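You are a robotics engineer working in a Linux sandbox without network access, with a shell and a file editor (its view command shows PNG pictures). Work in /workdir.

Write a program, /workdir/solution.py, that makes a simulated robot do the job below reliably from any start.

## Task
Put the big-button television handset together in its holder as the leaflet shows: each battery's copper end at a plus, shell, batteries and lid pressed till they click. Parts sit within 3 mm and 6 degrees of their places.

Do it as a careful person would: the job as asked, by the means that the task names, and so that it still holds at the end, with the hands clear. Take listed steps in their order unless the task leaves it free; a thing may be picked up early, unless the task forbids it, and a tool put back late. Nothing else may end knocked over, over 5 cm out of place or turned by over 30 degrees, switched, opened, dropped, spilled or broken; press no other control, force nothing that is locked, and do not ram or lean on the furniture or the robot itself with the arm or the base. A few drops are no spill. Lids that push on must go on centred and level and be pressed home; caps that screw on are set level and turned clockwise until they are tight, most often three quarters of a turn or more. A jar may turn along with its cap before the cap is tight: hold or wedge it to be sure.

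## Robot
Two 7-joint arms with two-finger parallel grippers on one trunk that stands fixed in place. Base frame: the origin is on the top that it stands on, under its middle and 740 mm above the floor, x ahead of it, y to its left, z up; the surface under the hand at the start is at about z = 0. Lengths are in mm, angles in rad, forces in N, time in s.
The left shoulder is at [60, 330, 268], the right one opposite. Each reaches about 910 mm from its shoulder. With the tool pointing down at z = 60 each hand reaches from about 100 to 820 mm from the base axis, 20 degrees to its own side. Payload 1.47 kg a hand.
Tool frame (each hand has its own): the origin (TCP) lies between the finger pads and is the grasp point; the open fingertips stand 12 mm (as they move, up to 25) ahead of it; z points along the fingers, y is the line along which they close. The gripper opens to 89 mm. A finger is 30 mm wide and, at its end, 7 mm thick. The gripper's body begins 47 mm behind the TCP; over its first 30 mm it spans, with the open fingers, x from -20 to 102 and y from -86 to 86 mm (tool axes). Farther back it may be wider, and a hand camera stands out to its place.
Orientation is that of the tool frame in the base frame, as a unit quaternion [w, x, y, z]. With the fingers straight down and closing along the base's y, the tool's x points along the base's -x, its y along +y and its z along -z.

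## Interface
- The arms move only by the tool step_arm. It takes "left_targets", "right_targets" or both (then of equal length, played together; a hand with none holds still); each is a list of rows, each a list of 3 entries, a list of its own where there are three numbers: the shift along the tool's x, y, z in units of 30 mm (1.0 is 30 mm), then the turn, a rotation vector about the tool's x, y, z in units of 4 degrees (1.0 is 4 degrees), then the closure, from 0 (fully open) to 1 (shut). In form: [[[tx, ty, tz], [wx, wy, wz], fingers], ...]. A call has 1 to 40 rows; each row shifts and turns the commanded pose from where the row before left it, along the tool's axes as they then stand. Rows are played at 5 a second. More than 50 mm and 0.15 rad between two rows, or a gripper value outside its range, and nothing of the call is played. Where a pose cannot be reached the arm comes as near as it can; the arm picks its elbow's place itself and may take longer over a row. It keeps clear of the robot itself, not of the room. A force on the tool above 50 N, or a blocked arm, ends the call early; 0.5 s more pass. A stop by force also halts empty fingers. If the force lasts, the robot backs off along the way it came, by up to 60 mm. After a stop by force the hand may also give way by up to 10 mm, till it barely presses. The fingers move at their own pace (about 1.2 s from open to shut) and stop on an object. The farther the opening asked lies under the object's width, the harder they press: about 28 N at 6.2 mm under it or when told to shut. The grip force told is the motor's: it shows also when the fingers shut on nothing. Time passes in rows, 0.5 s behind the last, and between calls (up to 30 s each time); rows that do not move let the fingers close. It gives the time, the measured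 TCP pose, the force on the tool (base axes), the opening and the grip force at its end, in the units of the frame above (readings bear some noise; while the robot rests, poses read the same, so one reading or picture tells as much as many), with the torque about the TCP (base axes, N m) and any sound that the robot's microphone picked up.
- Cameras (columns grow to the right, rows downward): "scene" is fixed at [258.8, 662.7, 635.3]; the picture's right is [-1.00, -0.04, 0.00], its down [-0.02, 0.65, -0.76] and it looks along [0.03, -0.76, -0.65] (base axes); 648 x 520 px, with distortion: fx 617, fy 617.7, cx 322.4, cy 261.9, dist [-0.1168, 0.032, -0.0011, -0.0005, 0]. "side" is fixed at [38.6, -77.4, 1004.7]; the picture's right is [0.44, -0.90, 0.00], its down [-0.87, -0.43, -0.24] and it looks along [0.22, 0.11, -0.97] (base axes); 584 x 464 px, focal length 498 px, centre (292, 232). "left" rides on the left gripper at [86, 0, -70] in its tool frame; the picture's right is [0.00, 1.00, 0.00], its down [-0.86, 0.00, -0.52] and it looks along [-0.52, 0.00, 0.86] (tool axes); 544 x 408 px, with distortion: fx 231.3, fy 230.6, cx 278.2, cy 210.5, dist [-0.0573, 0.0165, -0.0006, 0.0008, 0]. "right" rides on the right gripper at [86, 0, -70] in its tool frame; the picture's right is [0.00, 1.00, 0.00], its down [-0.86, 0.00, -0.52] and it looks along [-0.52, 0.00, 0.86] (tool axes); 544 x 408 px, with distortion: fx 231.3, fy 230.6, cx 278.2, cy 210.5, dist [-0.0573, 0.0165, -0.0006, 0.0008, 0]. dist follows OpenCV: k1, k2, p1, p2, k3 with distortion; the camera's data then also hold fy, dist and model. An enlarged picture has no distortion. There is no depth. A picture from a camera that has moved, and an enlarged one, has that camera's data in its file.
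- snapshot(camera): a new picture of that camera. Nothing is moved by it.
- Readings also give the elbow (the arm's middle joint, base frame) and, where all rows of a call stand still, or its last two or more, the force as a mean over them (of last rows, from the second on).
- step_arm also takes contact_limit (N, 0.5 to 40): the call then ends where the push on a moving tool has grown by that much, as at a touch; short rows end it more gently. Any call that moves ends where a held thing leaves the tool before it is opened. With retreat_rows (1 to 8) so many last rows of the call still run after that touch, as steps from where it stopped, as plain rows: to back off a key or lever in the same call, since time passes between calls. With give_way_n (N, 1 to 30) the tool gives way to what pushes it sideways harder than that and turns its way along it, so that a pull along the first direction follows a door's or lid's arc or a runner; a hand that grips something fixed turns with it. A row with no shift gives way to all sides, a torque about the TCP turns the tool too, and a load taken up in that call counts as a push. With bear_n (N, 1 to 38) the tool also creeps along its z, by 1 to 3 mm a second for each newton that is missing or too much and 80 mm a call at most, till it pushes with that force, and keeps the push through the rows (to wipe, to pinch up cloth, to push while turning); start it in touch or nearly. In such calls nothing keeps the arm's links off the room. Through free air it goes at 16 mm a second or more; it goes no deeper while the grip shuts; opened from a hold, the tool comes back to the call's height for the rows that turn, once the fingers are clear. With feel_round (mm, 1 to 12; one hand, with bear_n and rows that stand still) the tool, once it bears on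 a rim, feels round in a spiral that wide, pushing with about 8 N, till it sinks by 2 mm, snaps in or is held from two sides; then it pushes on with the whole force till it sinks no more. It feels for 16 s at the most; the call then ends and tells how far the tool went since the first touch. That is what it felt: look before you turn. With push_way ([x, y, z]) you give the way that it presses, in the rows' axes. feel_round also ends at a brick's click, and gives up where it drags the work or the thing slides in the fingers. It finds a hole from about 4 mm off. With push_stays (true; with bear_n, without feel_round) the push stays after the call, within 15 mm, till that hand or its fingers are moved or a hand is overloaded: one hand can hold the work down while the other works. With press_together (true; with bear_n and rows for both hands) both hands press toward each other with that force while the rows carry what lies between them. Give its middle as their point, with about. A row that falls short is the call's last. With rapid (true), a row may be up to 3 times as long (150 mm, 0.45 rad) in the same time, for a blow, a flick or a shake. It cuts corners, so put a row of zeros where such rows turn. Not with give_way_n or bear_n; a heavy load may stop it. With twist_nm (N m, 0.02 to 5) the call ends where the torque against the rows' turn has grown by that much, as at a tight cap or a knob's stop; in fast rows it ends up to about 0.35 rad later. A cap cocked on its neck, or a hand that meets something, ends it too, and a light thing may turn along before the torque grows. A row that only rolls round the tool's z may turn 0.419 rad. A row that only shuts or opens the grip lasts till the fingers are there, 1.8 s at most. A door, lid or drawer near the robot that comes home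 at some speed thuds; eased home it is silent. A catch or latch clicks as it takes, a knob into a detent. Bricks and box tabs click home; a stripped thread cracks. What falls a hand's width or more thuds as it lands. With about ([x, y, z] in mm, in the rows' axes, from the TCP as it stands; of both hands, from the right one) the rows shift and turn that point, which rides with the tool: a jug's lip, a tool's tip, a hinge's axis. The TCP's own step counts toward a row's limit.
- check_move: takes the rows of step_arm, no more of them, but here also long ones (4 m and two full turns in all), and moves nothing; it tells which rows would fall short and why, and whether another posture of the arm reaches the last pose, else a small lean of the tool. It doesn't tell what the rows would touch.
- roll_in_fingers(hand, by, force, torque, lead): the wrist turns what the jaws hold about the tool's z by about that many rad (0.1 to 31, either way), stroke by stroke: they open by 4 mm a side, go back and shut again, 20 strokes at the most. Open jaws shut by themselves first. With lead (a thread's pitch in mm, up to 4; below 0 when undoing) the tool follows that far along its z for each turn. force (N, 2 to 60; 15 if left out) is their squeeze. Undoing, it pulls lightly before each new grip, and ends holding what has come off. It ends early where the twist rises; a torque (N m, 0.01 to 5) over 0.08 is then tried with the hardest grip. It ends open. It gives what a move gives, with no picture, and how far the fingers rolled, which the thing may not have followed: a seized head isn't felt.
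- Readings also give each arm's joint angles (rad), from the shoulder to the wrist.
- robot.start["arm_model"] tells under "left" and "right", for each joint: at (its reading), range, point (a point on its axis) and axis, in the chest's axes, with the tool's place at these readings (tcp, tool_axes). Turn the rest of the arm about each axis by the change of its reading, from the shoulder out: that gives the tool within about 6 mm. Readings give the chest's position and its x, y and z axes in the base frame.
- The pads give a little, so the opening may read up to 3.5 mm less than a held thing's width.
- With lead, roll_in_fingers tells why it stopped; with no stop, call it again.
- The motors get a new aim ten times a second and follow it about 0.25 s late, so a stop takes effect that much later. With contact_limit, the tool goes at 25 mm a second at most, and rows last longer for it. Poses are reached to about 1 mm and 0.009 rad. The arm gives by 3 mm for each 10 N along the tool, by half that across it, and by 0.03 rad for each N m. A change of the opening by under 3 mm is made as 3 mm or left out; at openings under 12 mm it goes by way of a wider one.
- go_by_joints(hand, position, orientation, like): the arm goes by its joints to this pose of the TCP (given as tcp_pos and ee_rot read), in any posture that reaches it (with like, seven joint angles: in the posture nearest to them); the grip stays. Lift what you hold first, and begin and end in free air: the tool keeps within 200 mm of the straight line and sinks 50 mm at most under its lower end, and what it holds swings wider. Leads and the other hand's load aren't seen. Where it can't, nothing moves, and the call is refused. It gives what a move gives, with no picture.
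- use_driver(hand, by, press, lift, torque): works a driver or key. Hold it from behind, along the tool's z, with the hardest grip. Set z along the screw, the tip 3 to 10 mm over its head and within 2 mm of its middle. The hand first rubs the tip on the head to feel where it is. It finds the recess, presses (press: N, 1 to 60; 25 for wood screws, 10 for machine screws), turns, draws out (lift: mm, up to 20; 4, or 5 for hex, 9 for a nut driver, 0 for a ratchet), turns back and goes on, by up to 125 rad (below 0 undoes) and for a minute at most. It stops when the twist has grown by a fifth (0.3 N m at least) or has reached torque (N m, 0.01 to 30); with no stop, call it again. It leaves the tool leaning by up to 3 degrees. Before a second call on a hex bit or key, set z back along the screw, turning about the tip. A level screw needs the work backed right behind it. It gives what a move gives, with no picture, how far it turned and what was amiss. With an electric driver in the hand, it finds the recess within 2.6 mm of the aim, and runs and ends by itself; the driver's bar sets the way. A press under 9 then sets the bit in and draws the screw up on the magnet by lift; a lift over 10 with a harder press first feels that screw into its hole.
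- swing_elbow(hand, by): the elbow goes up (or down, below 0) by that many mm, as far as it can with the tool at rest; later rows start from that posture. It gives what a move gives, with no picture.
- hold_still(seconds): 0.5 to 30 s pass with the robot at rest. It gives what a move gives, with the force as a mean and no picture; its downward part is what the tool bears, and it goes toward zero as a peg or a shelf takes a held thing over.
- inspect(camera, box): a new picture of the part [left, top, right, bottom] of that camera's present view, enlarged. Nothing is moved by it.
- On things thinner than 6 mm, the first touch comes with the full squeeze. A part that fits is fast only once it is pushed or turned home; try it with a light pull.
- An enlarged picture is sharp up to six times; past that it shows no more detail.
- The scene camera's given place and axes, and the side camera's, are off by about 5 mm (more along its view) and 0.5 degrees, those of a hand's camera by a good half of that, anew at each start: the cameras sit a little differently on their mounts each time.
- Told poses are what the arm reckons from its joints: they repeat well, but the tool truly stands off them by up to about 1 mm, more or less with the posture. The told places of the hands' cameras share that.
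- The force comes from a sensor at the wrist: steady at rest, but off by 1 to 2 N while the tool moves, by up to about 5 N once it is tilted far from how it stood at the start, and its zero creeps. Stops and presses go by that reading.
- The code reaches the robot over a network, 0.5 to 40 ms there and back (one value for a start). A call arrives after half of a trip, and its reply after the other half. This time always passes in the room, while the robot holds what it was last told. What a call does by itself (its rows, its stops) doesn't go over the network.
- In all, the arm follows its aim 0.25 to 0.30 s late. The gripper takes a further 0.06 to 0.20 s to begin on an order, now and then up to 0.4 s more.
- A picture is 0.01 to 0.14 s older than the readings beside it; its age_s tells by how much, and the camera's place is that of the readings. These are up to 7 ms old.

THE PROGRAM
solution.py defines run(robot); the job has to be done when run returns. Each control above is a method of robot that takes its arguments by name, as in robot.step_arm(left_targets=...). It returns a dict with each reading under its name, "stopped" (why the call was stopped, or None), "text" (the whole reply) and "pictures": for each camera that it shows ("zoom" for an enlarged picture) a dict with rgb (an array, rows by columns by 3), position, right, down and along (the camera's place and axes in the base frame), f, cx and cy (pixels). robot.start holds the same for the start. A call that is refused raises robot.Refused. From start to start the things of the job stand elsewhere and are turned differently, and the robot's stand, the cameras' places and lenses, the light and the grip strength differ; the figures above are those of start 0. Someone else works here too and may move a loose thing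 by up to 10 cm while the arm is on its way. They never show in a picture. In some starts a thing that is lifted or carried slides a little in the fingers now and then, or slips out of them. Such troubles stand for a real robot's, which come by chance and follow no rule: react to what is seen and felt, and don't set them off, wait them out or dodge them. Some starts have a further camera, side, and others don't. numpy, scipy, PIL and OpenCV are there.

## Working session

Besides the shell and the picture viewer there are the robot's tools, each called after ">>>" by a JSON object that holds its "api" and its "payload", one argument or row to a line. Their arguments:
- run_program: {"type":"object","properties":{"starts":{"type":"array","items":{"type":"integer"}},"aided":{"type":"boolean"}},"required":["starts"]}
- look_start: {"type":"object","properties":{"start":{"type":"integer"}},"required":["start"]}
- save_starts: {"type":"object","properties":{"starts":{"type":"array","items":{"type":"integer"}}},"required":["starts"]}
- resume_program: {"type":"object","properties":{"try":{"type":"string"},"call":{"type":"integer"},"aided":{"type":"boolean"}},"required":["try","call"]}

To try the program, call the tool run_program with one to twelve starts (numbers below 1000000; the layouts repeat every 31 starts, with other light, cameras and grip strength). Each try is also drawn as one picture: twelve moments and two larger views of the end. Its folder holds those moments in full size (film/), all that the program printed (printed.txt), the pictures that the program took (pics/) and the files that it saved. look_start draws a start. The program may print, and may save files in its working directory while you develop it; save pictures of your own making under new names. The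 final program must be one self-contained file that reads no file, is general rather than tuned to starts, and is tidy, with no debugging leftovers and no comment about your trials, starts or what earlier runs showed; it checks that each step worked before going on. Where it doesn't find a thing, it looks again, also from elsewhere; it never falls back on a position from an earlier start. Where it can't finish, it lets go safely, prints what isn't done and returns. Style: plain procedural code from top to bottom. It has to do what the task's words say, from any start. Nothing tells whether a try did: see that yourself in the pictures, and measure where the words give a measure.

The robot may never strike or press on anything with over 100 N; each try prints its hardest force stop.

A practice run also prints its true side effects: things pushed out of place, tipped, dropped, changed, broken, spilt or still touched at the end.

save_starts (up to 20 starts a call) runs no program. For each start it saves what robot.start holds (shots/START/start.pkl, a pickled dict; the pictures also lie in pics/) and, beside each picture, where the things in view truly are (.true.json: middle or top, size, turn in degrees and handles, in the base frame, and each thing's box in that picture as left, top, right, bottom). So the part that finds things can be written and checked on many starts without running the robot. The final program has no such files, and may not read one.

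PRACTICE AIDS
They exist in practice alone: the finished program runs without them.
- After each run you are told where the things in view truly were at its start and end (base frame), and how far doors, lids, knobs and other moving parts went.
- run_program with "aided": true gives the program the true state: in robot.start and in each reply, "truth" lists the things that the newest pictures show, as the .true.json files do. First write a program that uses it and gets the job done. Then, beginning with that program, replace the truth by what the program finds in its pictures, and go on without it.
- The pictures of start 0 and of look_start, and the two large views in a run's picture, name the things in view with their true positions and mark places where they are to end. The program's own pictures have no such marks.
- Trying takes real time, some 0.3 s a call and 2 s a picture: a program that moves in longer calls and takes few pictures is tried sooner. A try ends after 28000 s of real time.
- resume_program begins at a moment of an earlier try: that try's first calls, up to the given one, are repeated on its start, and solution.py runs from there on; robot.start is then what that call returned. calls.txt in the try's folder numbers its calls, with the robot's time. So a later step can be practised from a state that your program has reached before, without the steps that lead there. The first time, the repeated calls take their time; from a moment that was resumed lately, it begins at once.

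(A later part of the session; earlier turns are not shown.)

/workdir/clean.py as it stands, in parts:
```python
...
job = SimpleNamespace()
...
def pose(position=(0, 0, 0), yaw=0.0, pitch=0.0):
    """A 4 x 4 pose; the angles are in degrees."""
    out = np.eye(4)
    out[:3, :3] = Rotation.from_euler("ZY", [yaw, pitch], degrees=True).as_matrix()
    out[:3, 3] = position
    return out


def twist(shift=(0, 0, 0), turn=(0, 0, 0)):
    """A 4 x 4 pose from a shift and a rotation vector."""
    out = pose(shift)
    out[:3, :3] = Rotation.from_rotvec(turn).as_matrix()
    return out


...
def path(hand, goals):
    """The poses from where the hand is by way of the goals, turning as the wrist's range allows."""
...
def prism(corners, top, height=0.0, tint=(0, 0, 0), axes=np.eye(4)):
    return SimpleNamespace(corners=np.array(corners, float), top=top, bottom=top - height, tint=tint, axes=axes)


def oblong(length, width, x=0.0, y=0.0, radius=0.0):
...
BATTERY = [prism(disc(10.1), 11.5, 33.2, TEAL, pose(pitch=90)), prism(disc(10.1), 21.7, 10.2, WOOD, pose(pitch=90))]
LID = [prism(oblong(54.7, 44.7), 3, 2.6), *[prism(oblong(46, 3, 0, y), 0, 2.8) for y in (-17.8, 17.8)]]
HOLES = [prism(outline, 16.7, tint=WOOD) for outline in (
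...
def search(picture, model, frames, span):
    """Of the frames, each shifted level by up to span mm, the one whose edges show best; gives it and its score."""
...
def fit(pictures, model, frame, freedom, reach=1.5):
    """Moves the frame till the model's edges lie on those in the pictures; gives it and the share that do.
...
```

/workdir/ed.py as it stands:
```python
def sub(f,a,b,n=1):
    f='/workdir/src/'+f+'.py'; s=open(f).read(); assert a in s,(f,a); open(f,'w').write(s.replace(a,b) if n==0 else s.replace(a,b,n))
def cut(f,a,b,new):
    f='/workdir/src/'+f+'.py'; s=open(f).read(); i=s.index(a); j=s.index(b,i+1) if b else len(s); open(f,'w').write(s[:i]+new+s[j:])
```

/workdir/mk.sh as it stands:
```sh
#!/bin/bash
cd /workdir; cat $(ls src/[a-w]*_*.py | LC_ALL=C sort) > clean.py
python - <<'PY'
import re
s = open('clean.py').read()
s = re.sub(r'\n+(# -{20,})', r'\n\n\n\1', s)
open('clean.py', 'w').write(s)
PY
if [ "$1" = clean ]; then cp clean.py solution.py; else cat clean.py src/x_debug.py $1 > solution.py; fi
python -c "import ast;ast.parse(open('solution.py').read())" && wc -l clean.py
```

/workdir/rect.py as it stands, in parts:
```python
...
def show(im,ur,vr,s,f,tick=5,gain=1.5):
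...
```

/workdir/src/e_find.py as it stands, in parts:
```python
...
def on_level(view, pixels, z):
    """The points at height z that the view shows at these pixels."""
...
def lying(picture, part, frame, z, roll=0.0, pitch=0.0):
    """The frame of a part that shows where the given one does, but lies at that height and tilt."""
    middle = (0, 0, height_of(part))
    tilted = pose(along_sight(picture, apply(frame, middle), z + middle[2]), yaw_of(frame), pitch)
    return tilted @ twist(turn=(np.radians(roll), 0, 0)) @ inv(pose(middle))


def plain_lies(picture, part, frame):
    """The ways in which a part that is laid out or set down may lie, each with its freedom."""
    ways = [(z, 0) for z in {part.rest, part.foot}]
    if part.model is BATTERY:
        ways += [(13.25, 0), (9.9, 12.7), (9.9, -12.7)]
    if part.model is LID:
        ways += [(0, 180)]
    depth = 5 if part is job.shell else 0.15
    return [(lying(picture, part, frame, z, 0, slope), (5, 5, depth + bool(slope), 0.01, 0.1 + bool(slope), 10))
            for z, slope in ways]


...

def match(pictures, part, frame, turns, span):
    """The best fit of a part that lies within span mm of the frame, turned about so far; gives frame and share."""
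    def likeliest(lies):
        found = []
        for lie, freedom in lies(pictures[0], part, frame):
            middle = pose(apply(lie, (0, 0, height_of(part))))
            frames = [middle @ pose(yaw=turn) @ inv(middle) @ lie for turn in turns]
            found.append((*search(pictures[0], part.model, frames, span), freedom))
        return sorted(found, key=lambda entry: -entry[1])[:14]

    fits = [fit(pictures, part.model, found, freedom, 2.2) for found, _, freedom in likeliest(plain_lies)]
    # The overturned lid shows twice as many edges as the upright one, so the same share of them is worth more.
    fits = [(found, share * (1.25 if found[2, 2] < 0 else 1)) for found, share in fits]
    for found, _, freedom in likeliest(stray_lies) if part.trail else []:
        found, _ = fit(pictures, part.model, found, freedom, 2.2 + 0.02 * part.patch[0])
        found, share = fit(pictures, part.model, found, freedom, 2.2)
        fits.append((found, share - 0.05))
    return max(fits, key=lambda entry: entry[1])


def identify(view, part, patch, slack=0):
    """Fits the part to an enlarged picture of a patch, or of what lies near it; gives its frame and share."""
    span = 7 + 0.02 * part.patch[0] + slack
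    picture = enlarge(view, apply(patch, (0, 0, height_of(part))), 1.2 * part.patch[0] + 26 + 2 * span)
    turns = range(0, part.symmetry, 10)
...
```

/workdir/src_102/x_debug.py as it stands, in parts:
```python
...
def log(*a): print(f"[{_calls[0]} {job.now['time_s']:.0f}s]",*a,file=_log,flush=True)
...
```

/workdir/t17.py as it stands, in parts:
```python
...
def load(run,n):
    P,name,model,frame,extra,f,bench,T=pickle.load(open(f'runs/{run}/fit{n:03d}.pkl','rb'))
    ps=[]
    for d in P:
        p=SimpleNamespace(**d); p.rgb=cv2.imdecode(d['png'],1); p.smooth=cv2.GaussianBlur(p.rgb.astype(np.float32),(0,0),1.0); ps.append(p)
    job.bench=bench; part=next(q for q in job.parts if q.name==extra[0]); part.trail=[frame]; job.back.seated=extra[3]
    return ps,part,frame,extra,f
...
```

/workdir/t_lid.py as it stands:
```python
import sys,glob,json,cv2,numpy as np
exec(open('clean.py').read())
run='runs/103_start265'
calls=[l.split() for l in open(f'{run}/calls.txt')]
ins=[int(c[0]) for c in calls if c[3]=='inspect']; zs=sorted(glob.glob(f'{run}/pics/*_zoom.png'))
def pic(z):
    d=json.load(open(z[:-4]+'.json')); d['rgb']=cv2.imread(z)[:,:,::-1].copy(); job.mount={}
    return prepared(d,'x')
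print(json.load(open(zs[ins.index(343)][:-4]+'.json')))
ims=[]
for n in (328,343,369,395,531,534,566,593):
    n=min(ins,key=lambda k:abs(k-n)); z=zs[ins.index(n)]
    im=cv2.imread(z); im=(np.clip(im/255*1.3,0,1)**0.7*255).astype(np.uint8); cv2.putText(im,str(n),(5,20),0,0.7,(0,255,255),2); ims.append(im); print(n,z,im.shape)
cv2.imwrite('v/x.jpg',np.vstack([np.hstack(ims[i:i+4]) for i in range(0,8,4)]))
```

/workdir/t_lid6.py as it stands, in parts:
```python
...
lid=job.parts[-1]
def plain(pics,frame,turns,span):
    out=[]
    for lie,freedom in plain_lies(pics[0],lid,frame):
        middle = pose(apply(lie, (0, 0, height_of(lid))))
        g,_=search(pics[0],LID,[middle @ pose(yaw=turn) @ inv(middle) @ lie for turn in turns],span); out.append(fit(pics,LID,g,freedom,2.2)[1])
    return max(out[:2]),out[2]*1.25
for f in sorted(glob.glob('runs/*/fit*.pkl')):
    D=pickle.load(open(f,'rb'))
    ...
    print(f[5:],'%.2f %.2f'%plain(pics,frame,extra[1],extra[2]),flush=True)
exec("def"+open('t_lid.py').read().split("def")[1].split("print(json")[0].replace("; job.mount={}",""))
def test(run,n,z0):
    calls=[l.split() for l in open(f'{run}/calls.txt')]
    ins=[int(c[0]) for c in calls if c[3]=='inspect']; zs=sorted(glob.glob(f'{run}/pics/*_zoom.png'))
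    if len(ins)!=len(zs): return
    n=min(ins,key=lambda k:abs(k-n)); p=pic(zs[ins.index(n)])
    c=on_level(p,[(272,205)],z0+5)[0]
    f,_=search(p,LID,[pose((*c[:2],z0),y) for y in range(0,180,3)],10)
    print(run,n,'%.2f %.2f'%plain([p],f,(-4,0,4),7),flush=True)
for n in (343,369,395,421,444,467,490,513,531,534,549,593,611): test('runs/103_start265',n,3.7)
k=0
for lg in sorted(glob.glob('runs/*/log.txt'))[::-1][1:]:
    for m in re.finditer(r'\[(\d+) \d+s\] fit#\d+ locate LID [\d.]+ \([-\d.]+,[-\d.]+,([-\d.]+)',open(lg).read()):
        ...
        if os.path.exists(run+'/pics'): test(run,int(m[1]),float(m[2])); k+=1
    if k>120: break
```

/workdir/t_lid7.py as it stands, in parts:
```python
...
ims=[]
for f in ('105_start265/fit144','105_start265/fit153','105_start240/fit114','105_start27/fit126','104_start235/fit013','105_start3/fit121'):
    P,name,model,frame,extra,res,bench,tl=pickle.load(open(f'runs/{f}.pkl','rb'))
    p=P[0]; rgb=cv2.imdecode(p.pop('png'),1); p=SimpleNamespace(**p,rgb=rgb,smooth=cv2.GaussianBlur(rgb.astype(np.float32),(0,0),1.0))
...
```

View /workdir/v/x.jpg

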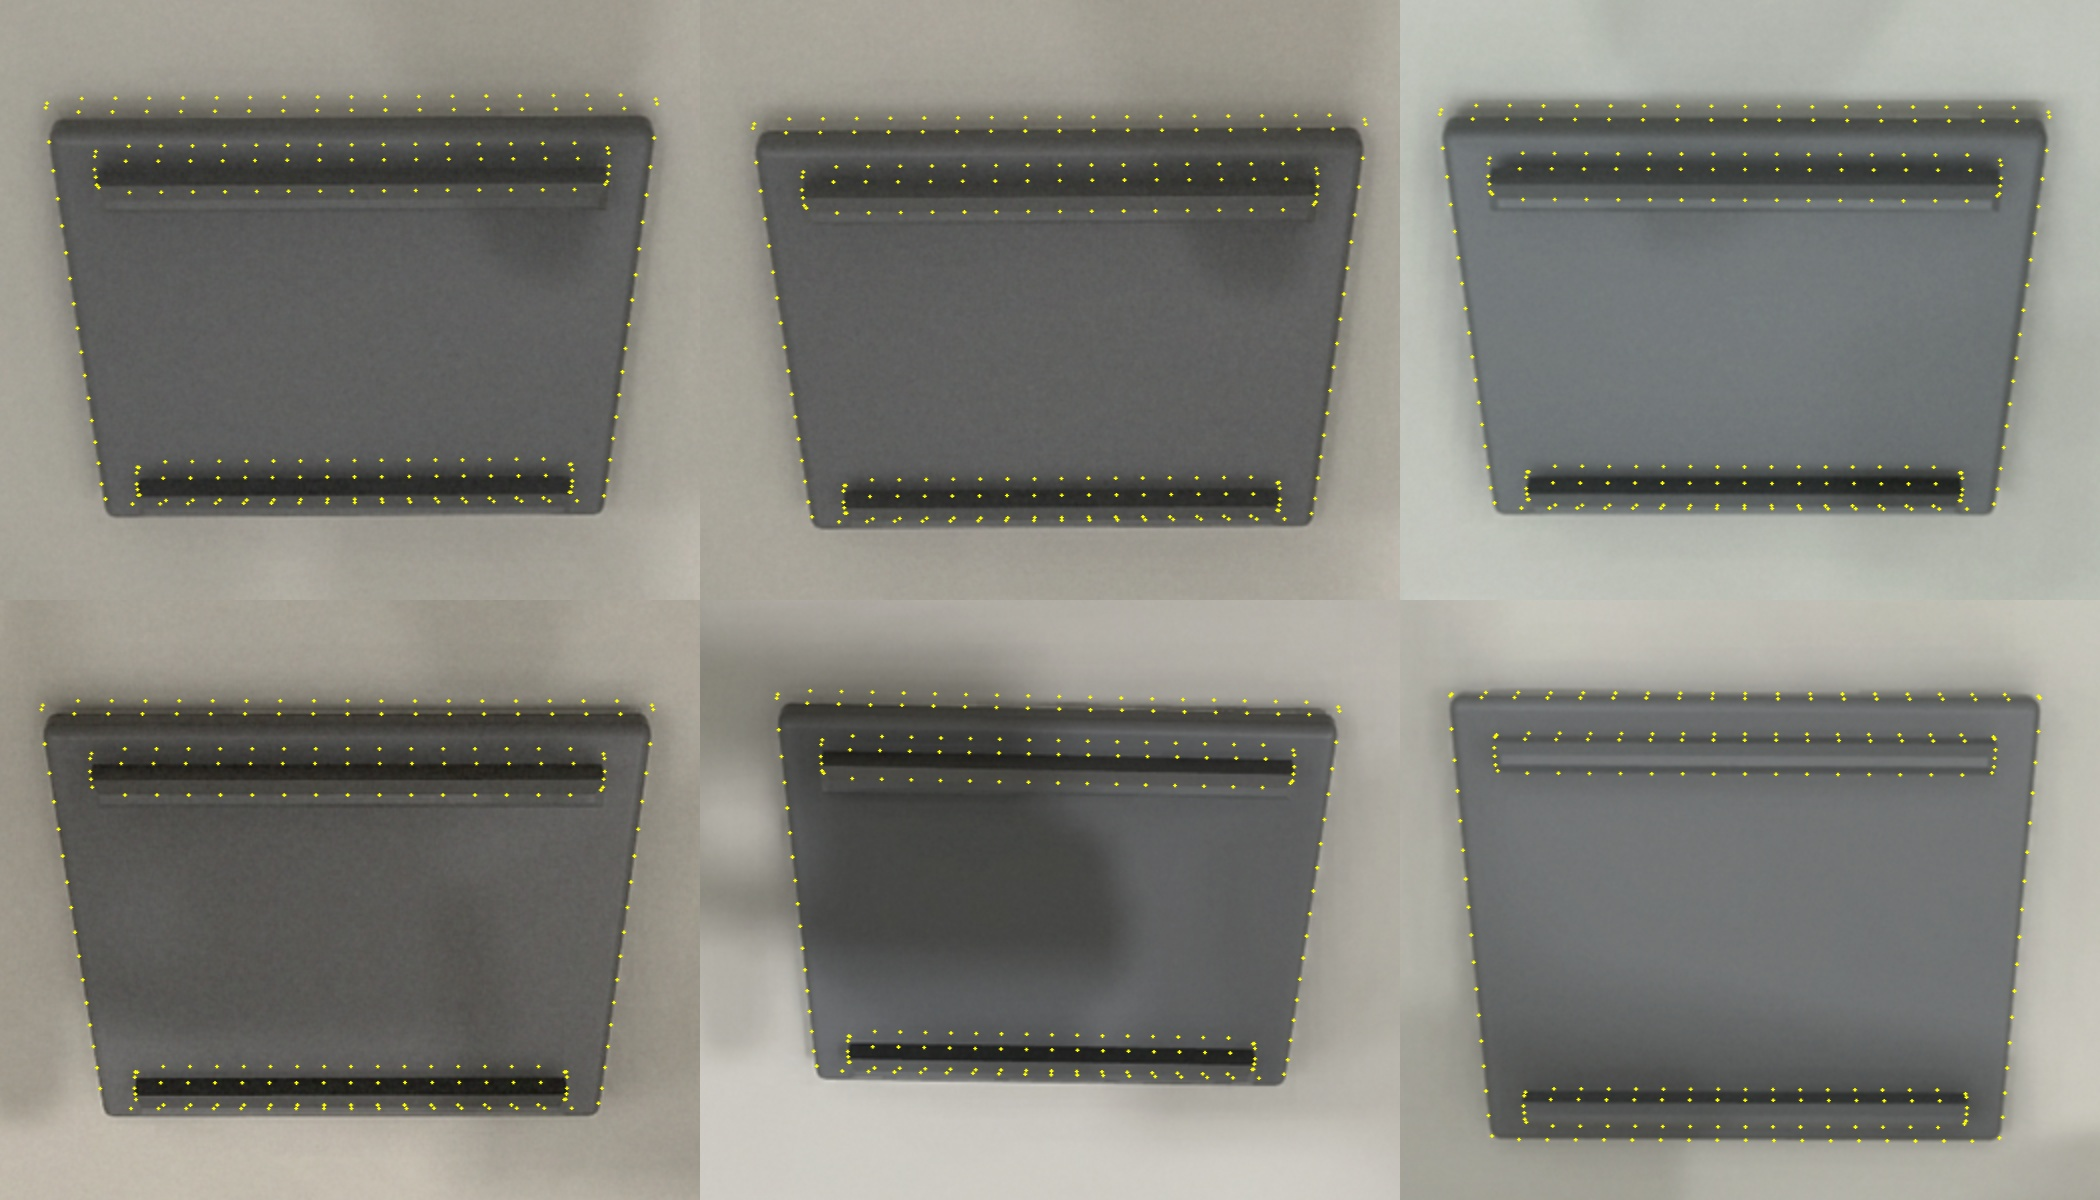

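```bash
cd /workdir; python - <<'EOF'
from ed import *
sub('e_find','''    if part.model is LID:
        ways += [(0, 180)]
''','')
sub('e_find','''    # The overturned lid shows twice as many edges as the upright one, so the same share of them is worth more.
    fits = [(found, share * (1.25 if found[2, 2] < 0 else 1)) for found, share in fits]
''','')
sub('e_find','''        fits.append((found, share - 0.05))
    return max(fits, key=lambda entry: entry[1])
''','''        fits.append((found, share - 0.05))
    found, share = max(fits, key=lambda entry: entry[1])
    if part.model is LID and share > 0.4:
        overturned, ribs = fit_ribs(pictures[0], part, found)
        if ribs > 0.5:
            return overturned, 1.0
    return found, share
''')
sub('e_find','''def match(pictures''','''def fit_ribs(picture, lid, frame):
    """Fits the ribs of a lid that shows at that frame as though it lay on its face; gives frame and share."""
    flat = lying(picture, lid, frame, 0, pitch=180)
    flat, _ = search(picture, LID, [flat @ pose(yaw=turn) for turn in range(-4, 5, 2)], 7)
    flat, _ = search(picture, LID[1:], [flat], 2.5)
    return fit([picture], LID[1:], flat, (1, 1, 0.5, 0.1, 0.1, 2), 1)


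def match(pictures''')
EOF
./mk.sh; python - <<'EOF'
s=open('/workdir/t_lid6.py').read()
a=s.index('def plain'); b=s.index('for f in sorted')
s=s[:a]+'''_fr=fit_ribs; R=[0]
def fit_ribs(*a):
    f,s=_fr(*a); R[0]=s; return f,0
def plain(pics,frame,turns,span):
    R[0]=0; lid.trail=[frame] if len(turns)>3 else []
    return match(pics,lid,frame,turns,span)[1],R[0]
'''+s[b:]
open('/workdir/t_lid8.py','w').write(s)
EOF
timeout 570 python t_lid8.py > t_lid8.txt; wc -l t_lid8.txt; awk '$NF>0.36' t_lid8.txt | tr '\n' ';' | sed 's/_start/_/g; s/.pkl//g'; echo; grep -E '104_start235/fit0(0|1[0-3])|103_start265' t_lid8.txt | awk '$NF<=0.36'
```

```text
1401 clean.py
189 t_lid8.txt
031_32/fit129 0.45 0.38;031_32/fit133 0.64 0.38;034_31/fit174 0.70 0.38;034_31/fit177 0.88 0.40;057_119/fit130 0.50 0.38;057_119/fit131 0.75 0.37;061_128/fit158 0.94 0.38;079_181/fit134 0.95 0.45;094_3/fit148 0.49 0.42;094_8/fit149 0.82 0.37;104_235/fit006 0.75 0.89;104_235/fit007 0.66 0.82;104_235/fit008 0.89 0.97;104_235/fit009 0.70 0.83;104_235/fit010 0.71 0.81;104_235/fit011 0.67 0.83;104_235/fit012 0.79 0.98;104_235/fit013 0.79 0.85;105_12/fit117 0.91 0.75;105_12/fit118 0.92 0.81;105_181/fit137 0.46 0.38;105_181/fit139 0.96 0.43;105_22/fit110 0.93 0.89;105_22/fit111 0.78 0.89;
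```

```bash
cd /workdir; sed -i "s#glob.glob('runs/\*/fit\*.pkl')#glob.glob('runs/105_start[23]*/fit*.pkl')#; s/if k>120/if k>60/; s/\[::-1\]\[1:\]/[::-1]/" t_lid8.py; timeout 570 python t_lid8.py > t_lid8.txt; wc -l t_lid8.txt; awk '$NF>0.36' t_lid8.txt | tr '\n' ';' | sed 's/_start/_/g; s/.pkl//g; s/runs.//g'; echo; grep -E '103_start265' t_lid8.txt | awk '$NF<=0.36'
```

```text
102 t_lid8.txt
105_22/fit110 0.93 0.89;105_22/fit111 0.78 0.89;105_22/fit112 0.95 0.42;105_22/fit113 0.89 0.43;105_227/fit123 0.92 0.61;105_227/fit124 0.94 0.72;105_240/fit113 1.00 0.81;105_240/fit114 0.75 0.78;105_240/fit120 0.75 0.44;105_265/fit143 0.79 0.57;105_265/fit144 0.80 0.80;105_265/fit152 0.67 0.68;105_265/fit153 0.87 0.70;105_27/fit125 0.76 0.90;105_27/fit126 0.93 0.90;105_3/fit120 0.97 0.95;105_3/fit121 0.75 0.68;103_265 343 0.48 0.53;103_265 369 0.65 0.50;103_265 395 0.52 0.53;103_265 421 0.64 0.57;103_265 444 0.48 0.56;103_265 467 0.67 0.52;103_265 490 0.54 0.40;103_265 513 0.50 0.48;103_265 531 0.72 0.82;103_265 534 0.68 0.91;103_265 549 0.64 0.48;103_265 593 0.49 1.00;103_265 611 0.67 0.78;105_27 374 0.50 0.56;105_27 409 0.41 0.49;105_265 397 0.42 0.38;105_265 420 0.49 0.45;105_265 446 0.51 0.47;105_240 312 0.58 0.50;105_240 361 0.55 0.52;105_227 381 0.84 0.37;
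```

```bash
cd /workdir; cat > t_lid9.py <<'EOF'
exec(open('t_lid6.py').read().split("def plain")[0])
exec("def"+open('t_lid.py').read().split("def")[1].split("print(json")[0].replace("; job.mount={}",""))
_fr=fit_ribs; R=[0]
def fit_ribs(p,l,f): R[0]=f; return f,0
def mount(run):
    m=re.findall(r'mount \[(.*?)\] \[(.*?)\] ([\d.]+)',open(run+'/log.txt').read()) if os.path.exists(run+'/log.txt') else []
    if len(m)!=1 and 'start265' in run and '103' in run: return mount('runs/105_start265')
    m=m[-1]; return twist(np.array(m[0].split(),float),np.radians(np.array(m[1].split(),float))),float(m[2])
def from_pkl(f):
    P,name,model,frame,extra,res,bench,tl=pickle.load(open(f'runs/{f}.pkl','rb'))
    p=P[0]; rgb=cv2.imdecode(p.pop('png'),1); p=SimpleNamespace(**p,rgb=rgb,smooth=cv2.GaussianBlur(rgb.astype(np.float32),(0,0),1.0))
    lid.trail=[frame]; return f,p,match([p],lid,frame,extra[1],extra[2])[0]
def from_call(run,n,z0=3.7):
    run='runs/'+run; calls=[l.split() for l in open(f'{run}/calls.txt')]
    ins=[int(c[0]) for c in calls if c[3]=='inspect']; zs=sorted(glob.glob(f'{run}/pics/*_zoom.png'))
    job.mount={'x':mount(run)}
    n=min(ins,key=lambda k:abs(k-n)); p=pic(zs[ins.index(n)])
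    c=on_level(p,[(272,205)],z0+5)[0]
    f,_=search(p,LID,[pose((*c[:2],z0),y) for y in range(0,180,3)],10); lid.trail=[]
    return f'{run[5:]}:{n}',p,match([p],lid,f,(-4,0,4),7)[0]
pos=[from_pkl(f) for f in '105_start227/fit123 105_start227/fit124 105_start265/fit143 105_start265/fit152 105_start265/fit153 105_start3/fit121 104_start235/fit006 105_start12/fit117'.split()]
pos+=[from_call('103_start265',n) for n in (343,369,444,490,513,549,611)]+[from_call(*a) for a in (('105_start27',374),('105_start265',397),('105_start265',420),('105_start265',446),('105_start240',312),('105_start240',361))]
neg=[from_pkl(f) for f in '105_start22/fit112 105_start22/fit113 105_start240/fit120 079_start181/fit134 094_start3/fit148 105_start181/fit139 034_start31/fit177'.split()]+[from_call('105_start27',409),from_call('105_start227',381),from_call('105_start265',480),from_call('105_start240',385)]
pickle.dump((pos,neg),open('/tmp/ribs.pkl','wb'))
EOF
python t_lid9.py; cat > t_lid10.py <<'EOF'
exec(open('t_lid6.py').read().split("def plain")[0])
pos,neg=pickle.load(open('/tmp/ribs.pkl','rb'))
def f(p,frame,L,dz,reach):
    flat = lying(p, lid, frame, 0, pitch=180)
    flat, _ = search(p, L, [flat @ pose(yaw=turn) for turn in range(-4, 5, 2)], 7)
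    flat, _ = search(p, L[1:], [flat], 2.5)
    return [fit([p], L[1:], flat, (1, 1, d, 0.1, 0.1, 2), r)[1] for d in dz for r in reach]
for w,y,h in ((3,17.8,2.8),(2.5,18,2.7),(2.5,18,2.3),(2.7,17.9,2.5),(2.5,17.9,3)):
    L=[LID[0]]+[prism(oblong(46,w,0,s*y),0,h) for s in(-1,1)]
    P=np.array([f(p,fr,L,(0.5,2),(1,2)) for _,p,fr in pos]); N=np.array([f(p,fr,L,(0.5,2),(1,2)) for _,p,fr in neg])
    for k in range(4): print(w,y,h,k,np.round(np.sort(P[:,k])[:7],2),np.round(np.sort(N[:,k])[-4:],2))
EOF
python t_lid10.py
```

```text
3 17.8 2.8 0 [0.39 0.46 0.48 0.51 0.51 0.51 0.52] [0.43 0.43 0.44 0.45]
3 17.8 2.8 1 [0.39 0.45 0.49 0.51 0.51 0.52 0.52] [0.43 0.43 0.44 0.45]
3 17.8 2.8 2 [0.48 0.5  0.52 0.53 0.53 0.53 0.54] [0.43 0.44 0.44 0.46]
3 17.8 2.8 3 [0.49 0.49 0.51 0.52 0.53 0.54 0.55] [0.4  0.43 0.44 0.46]
2.5 18 2.7 0 [0.42 0.43 0.5  0.56 0.58 0.61 0.61] [0.41 0.43 0.44 0.47]
2.5 18 2.7 1 [0.41 0.42 0.51 0.56 0.59 0.6  0.61] [0.4  0.41 0.44 0.48]
2.5 18 2.7 2 [0.43 0.47 0.53 0.56 0.57 0.57 0.59] [0.44 0.44 0.45 0.52]
2.5 18 2.7 3 [0.41 0.44 0.53 0.56 0.57 0.58 0.59] [0.43 0.44 0.46 0.52]
2.5 18 2.3 0 [0.41 0.44 0.47 0.48 0.54 0.57 0.59] [0.42 0.43 0.43 0.52]
2.5 18 2.3 1 [0.41 0.44 0.46 0.48 0.57 0.57 0.59] [0.41 0.42 0.45 0.52]
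2.5 18 2.3 2 [0.43 0.44 0.48 0.55 0.59 0.59 0.6 ] [0.42 0.42 0.48 0.52]
2.5 18 2.3 3 [0.43 0.47 0.48 0.55 0.57 0.59 0.6 ] [0.41 0.43 0.44 0.52]
2.7 17.9 2.5 0 [0.46 0.47 0.51 0.52 0.54 0.56 0.56] [0.44 0.45 0.49 0.5 ]
2.7 17.9 2.5 1 [0.46 0.47 0.51 0.53 0.55 0.57 0.59] [0.45 0.46 0.5  0.5 ]
2.7 17.9 2.5 2 [0.46 0.49 0.5  0.52 0.53 0.56 0.56] [0.45 0.45 0.5  0.51]
2.7 17.9 2.5 3 [0.46 0.5  0.5  0.52 0.54 0.59 0.64] [0.45 0.45 0.5  0.5 ]
2.5 17.9 3 0 [0.39 0.39 0.43 0.44 0.45 0.49 0.53] [0.38 0.4  0.44 0.46]
2.5 17.9 3 1 [0.36 0.39 0.42 0.42 0.42 0.49 0.54] [0.39 0.4  0.44 0.46]
2.5 17.9 3 2 [0.39 0.39 0.43 0.43 0.46 0.49 0.53] [0.4  0.44 0.49 0.5 ]
2.5 17.9 3 3 [0.35 0.39 0.41 0.42 0.44 0.49 0.54] [0.41 0.45 0.45 0.49]
```

```bash
cd /workdir; cat > t_lid10.py <<'EOF'
exec(open('t_lid6.py').read().split("def plain")[0])
pos,neg=pickle.load(open('/tmp/ribs.pkl','rb'))
def f(p,frame,L):
    flat = lying(p, lid, frame, 0, pitch=180)
    flat, _ = search(p, L, [flat @ pose(yaw=turn) for turn in range(-4, 5, 2)], 7)
    out=[min(fit([p],[rib],flat,(1,1.5,0.5,0.1,0.1,1),r)[1] for rib in L[1:]) for r in (1,2)]
    flat, _ = search(p, L[1:], [flat], 2.5)
    return out+[min(fit([p],[rib],flat,(1,1,0.5,0.1,0.1,1),r)[1] for rib in L[1:]) for r in (1,2)]
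for w,y,h in ((3,17.8,2.8),(2.5,18,2.7),(2.7,17.9,2.5)):
    L=[LID[0]]+[prism(oblong(46,w,0,s*y),0,h) for s in(-1,1)]
    P=np.array([f(p,fr,L) for _,p,fr in pos]); N=np.array([f(p,fr,L) for _,p,fr in neg])
    for k in range(4): print(w,y,h,k,np.round(np.sort(P[:,k])[:7],2),np.round(np.sort(N[:,k])[-4:],2))
EOF
python t_lid10.py
```

```text
3 17.8 2.8 0 [0.33 0.36 0.37 0.39 0.39 0.39 0.4 ] [0.   0.   0.   0.34]
3 17.8 2.8 1 [0.34 0.34 0.36 0.37 0.37 0.37 0.37] [0.   0.   0.31 0.34]
3 17.8 2.8 2 [0.34 0.37 0.37 0.37 0.39 0.4  0.4 ] [0.   0.   0.26 0.31]
3 17.8 2.8 3 [0.34 0.36 0.37 0.37 0.39 0.4  0.41] [0.   0.   0.26 0.31]
2.5 18 2.7 0 [0.27 0.3  0.37 0.39 0.4  0.4  0.47] [0.   0.   0.   0.24]
2.5 18 2.7 1 [0.33 0.4  0.4  0.4  0.46 0.47 0.47] [0.   0.   0.   0.23]
2.5 18 2.7 2 [0.26 0.29 0.31 0.34 0.36 0.39 0.41] [0.   0.   0.24 0.3 ]
2.5 18 2.7 3 [0.31 0.34 0.34 0.4  0.41 0.44 0.49] [0.   0.   0.26 0.3 ]
2.7 17.9 2.5 0 [0.3  0.39 0.39 0.4  0.43 0.47 0.47] [0.   0.   0.   0.29]
2.7 17.9 2.5 1 [0.33 0.37 0.39 0.4  0.41 0.43 0.46] [0.   0.   0.26 0.27]
2.7 17.9 2.5 2 [0.24 0.31 0.31 0.4  0.41 0.43 0.43] [0.   0.   0.   0.26]
2.7 17.9 2.5 3 [0.24 0.31 0.31 0.39 0.4  0.43 0.44] [0.   0.   0.   0.26]
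```

```bash
cd /workdir; python - <<'EOF'
from ed import *
sub('bb_models','prism(oblong(46, 3, 0, y), 0, 2.8) for y in (-17.8, 17.8)','prism(oblong(46, 2.5, 0, y), 0, 2.7) for y in (-18, 18)')
cut('e_find','def fit_ribs(','def match(pictures','''def fit_ribs(picture, lid, frame):
    """The frame that a lid which shows there would have if it lay on its face, and how well both its ribs show."""
    flat = lying(picture, lid, frame, 0, pitch=180)
    flat, _ = search(picture, LID, [flat @ pose(yaw=turn) for turn in range(-4, 5, 2)], 7)
    return flat, min(fit([picture], [rib], flat, (1, 1.5, 0.5, 0.1, 0.1, 1), 2)[1] for rib in LID[1:])


''')
sub('e_find','if ribs > 0.5:','if ribs > 0.31:')
EOF
./mk.sh; python - <<'EOF'
s=open('/workdir/t_lid8.py').read()
s=s.replace("sorted(glob.glob('runs/105_start[23]*/fit*.pkl'))","sorted(glob.glob('runs/*/fit*.pkl'))[int(sys.argv[1])::4]").replace("if k>60","if k>150").replace("[::-1]:","[::-1][int(sys.argv[1])::4]:").replace("for n in (343,369,395,421,444,467,490,513,531,534,549,593,611)","for n in ()")
open('/workdir/t_lid8.py','w').write(s)
EOF
nproc; for k in 0 1 2 3; do OMP_NUM_THREADS=1 timeout 560 python t_lid8.py $k > t_lid8_$k.txt & done; wait; cat t_lid8_?.txt | wc -l; cat t_lid8_?.txt | sort | awk '$NF>0.2' | tr '\n' ';' | sed 's/_start/_/g; s/.pkl//g; s/runs.//g'
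```

```text
1400 clean.py
2
423
031_32/fit129 0.45 0.31;031_32/fit133 0.64 0.23;057_119/fit130 0.50 0.24;061_135/fit032 0.63 0.31;094_3/fit148 0.43 0.36;094_8/fit146 0.56 0.33;101_181/fit144 0.52 0.24;104_235/fit006 0.75 0.40;104_235/fit007 0.71 0.50;104_235/fit008 0.89 0.79;104_235/fit009 0.70 0.56;104_235/fit010 0.74 0.53;104_235/fit011 0.67 0.49;104_235/fit012 0.76 0.64;104_235/fit013 0.80 0.54;105_12/fit117 0.91 0.47;105_12/fit118 0.92 0.41;105_181/fit138 0.43 0.30;105_22/fit110 0.93 0.50;105_22/fit111 0.78 0.49;105_227/fit123 0.92 0.55;105_227/fit124 0.94 0.50;105_240/fit113 1.00 0.59;105_240/fit114 0.75 0.36;105_240/fit122 0.73 0.27;105_265/fit143 0.79 0.70;105_265/fit144 0.80 0.54;105_265/fit152 0.67 0.49;105_265/fit153 0.87 0.51;105_27/fit125 0.76 0.41;105_27/fit126 0.93 0.47;105_3/fit120 0.97 0.64;105_3/fit121 0.77 0.51;105_240 312 0.58 0.29;105_240 361 0.55 0.36;105_265 397 0.42 0.40;105_265 420 0.49 0.36;105_265 446 0.51 0.59;105_27 374 0.50 0.43;
```

```bash
cd /workdir; python - <<'EOF'
from ed import *
sub('e_find','''    if part.model is LID and share > 0.4:
        overturned, ribs = fit_ribs(pictures[0], part, found)
        if ribs > 0.31:
            return overturned, 1.0
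''','''    if part.model is LID:
        overturned, ribs = fit_ribs(pictures[0], part, found)
        if ribs > 0.3:
            return overturned, share + ribs - 0.3
''')
EOF
./mk.sh flip_s.py; diff final_102.py clean.py; cat flip_s.py; awk 'length>120' clean.py
```

```text
1400 clean.py
317c317
< LID = [prism(oblong(54.7, 44.7), 3, 2.6)]
---
> LID = [prism(oblong(54.7, 44.7), 3, 2.6), *[prism(oblong(46, 2.5, 0, y), 0, 2.7) for y in (-18, 18)]]
586c586
<     return 0.0 if part.model is BATTERY else min(part.model[0].top + 2, 20)
---
>     return 0.0 if part.model is BATTERY else 1.7 if part.model is LID else min(part.model[0].top + 2, 20)
692a693,699
> def fit_ribs(picture, lid, frame):
>     """The frame that a lid which shows there would have if it lay on its face, and how well both its ribs show."""
>     flat = lying(picture, lid, frame, 0, pitch=180)
>     flat, _ = search(picture, LID, [flat @ pose(yaw=turn) for turn in range(-4, 5, 2)], 7)
>     return flat, min(fit([picture], [rib], flat, (1, 1.5, 0.5, 0.1, 0.1, 1), 2)[1] for rib in LID[1:])
> 
> 
708c715,720
<     return max(fits, key=lambda entry: entry[1])
---
>     found, share = max(fits, key=lambda entry: entry[1])
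>     if part.model is LID:
>         overturned, ribs = fit_ribs(pictures[0], part, found)
>         if ribs > 0.3:
>             return overturned, share + ribs - 0.3
>     return found, share
1005c1017
<     """Takes a close look at a loose part and tells whether it is still there."""
---
>     """Takes a close look at a loose part and tells whether it is still there, and the right way up."""
1012c1024
<     return part.place is not None
---
>     return part.place is not None and part.place[2, 2] > 0
1024c1036
<     deeper = 2 if part.trail else 0
---
>     doubt = 2 if part.trail else 0
1026c1038
<     creep(hand, backed(goal, -deeper), backed(goal, 14))
---
>     creep(hand, backed(goal, -doubt * (2.5 if part.model is LID else 1)), backed(goal, 14))
1029c1041
<     if above(hand, backed(goal, -deeper)) > part.shallow + 2 * deeper + 2 * by_ends:
---
>     if above(hand, goal) > part.shallow + doubt + 2 * by_ends:
1111a1124,1147
> def flip(lid):
>     """Takes the overturned lid near one edge, swings it past upright over the table and lets it topple."""
>     hand, things, spot = job.hand, surroundings(lid), level(lid.place)
>     hull = np.vstack([scale * HAND_CORNERS for scale in (0.6, 0.9, 1.2)])
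> 
>     def cost(frame):
>         return (effort(hand, frame) + 2000 * covered(apply(raised(frame, -10), hull), things)
>                 + 1000 * (not in_reach(hand, raised(frame, 35), CROSSING, frame)))
> 
>     starts = {turn: spot @ pose(yaw=turn) @ hand_pose((16, 0, 0), 0, 55) @ pose((15, 0, -23))
>               for turn in range(0, 360, 90)}
>     turn = min(starts, key=lambda turn: cost(starts[turn]) + crowding(lid, starts[turn], lid.widths[turn % 180], 14))
>     lid.failed.append((hand, turn, (0, 0, 0)))
>     if hover(starts[turn], lid.widths[turn % 180] + 14):
>         creep(hand, raised(starts[turn], -5))
>         lift(hand, 2)
>         set_opening(hand, 0)
>         end = min((spot @ hand_pose((0, 0, 72), way, -50) for way in range(0, 360, 30)), key=cost)
>         if go(hand, raised(end, 25), CROSSING):
>             creep(hand, end)
>         let_go(lid)
>     lose(lid, [spot])
> 
> 
1291a1328,1329
>         elif part.model is LID and part.place[2, 2] < 0:
>             flip(part)

SKIP=True; READ=True
_as1=assemble; _fl=flip
def flip(lid):
    n=_calls[0]; _fl(lid); print(f'flip{n}-{_calls[0]}',end=' ')
def assemble(part):
    if part.model is LID:
        for _ in range(5):
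            if part.place is None: look_for(part)
            if pick_up(part):
                set_down(part)
                if part.place is not None: break
        print('FORCED',end=' '); flip(part)
    _as1(part)
QUIET=True
```

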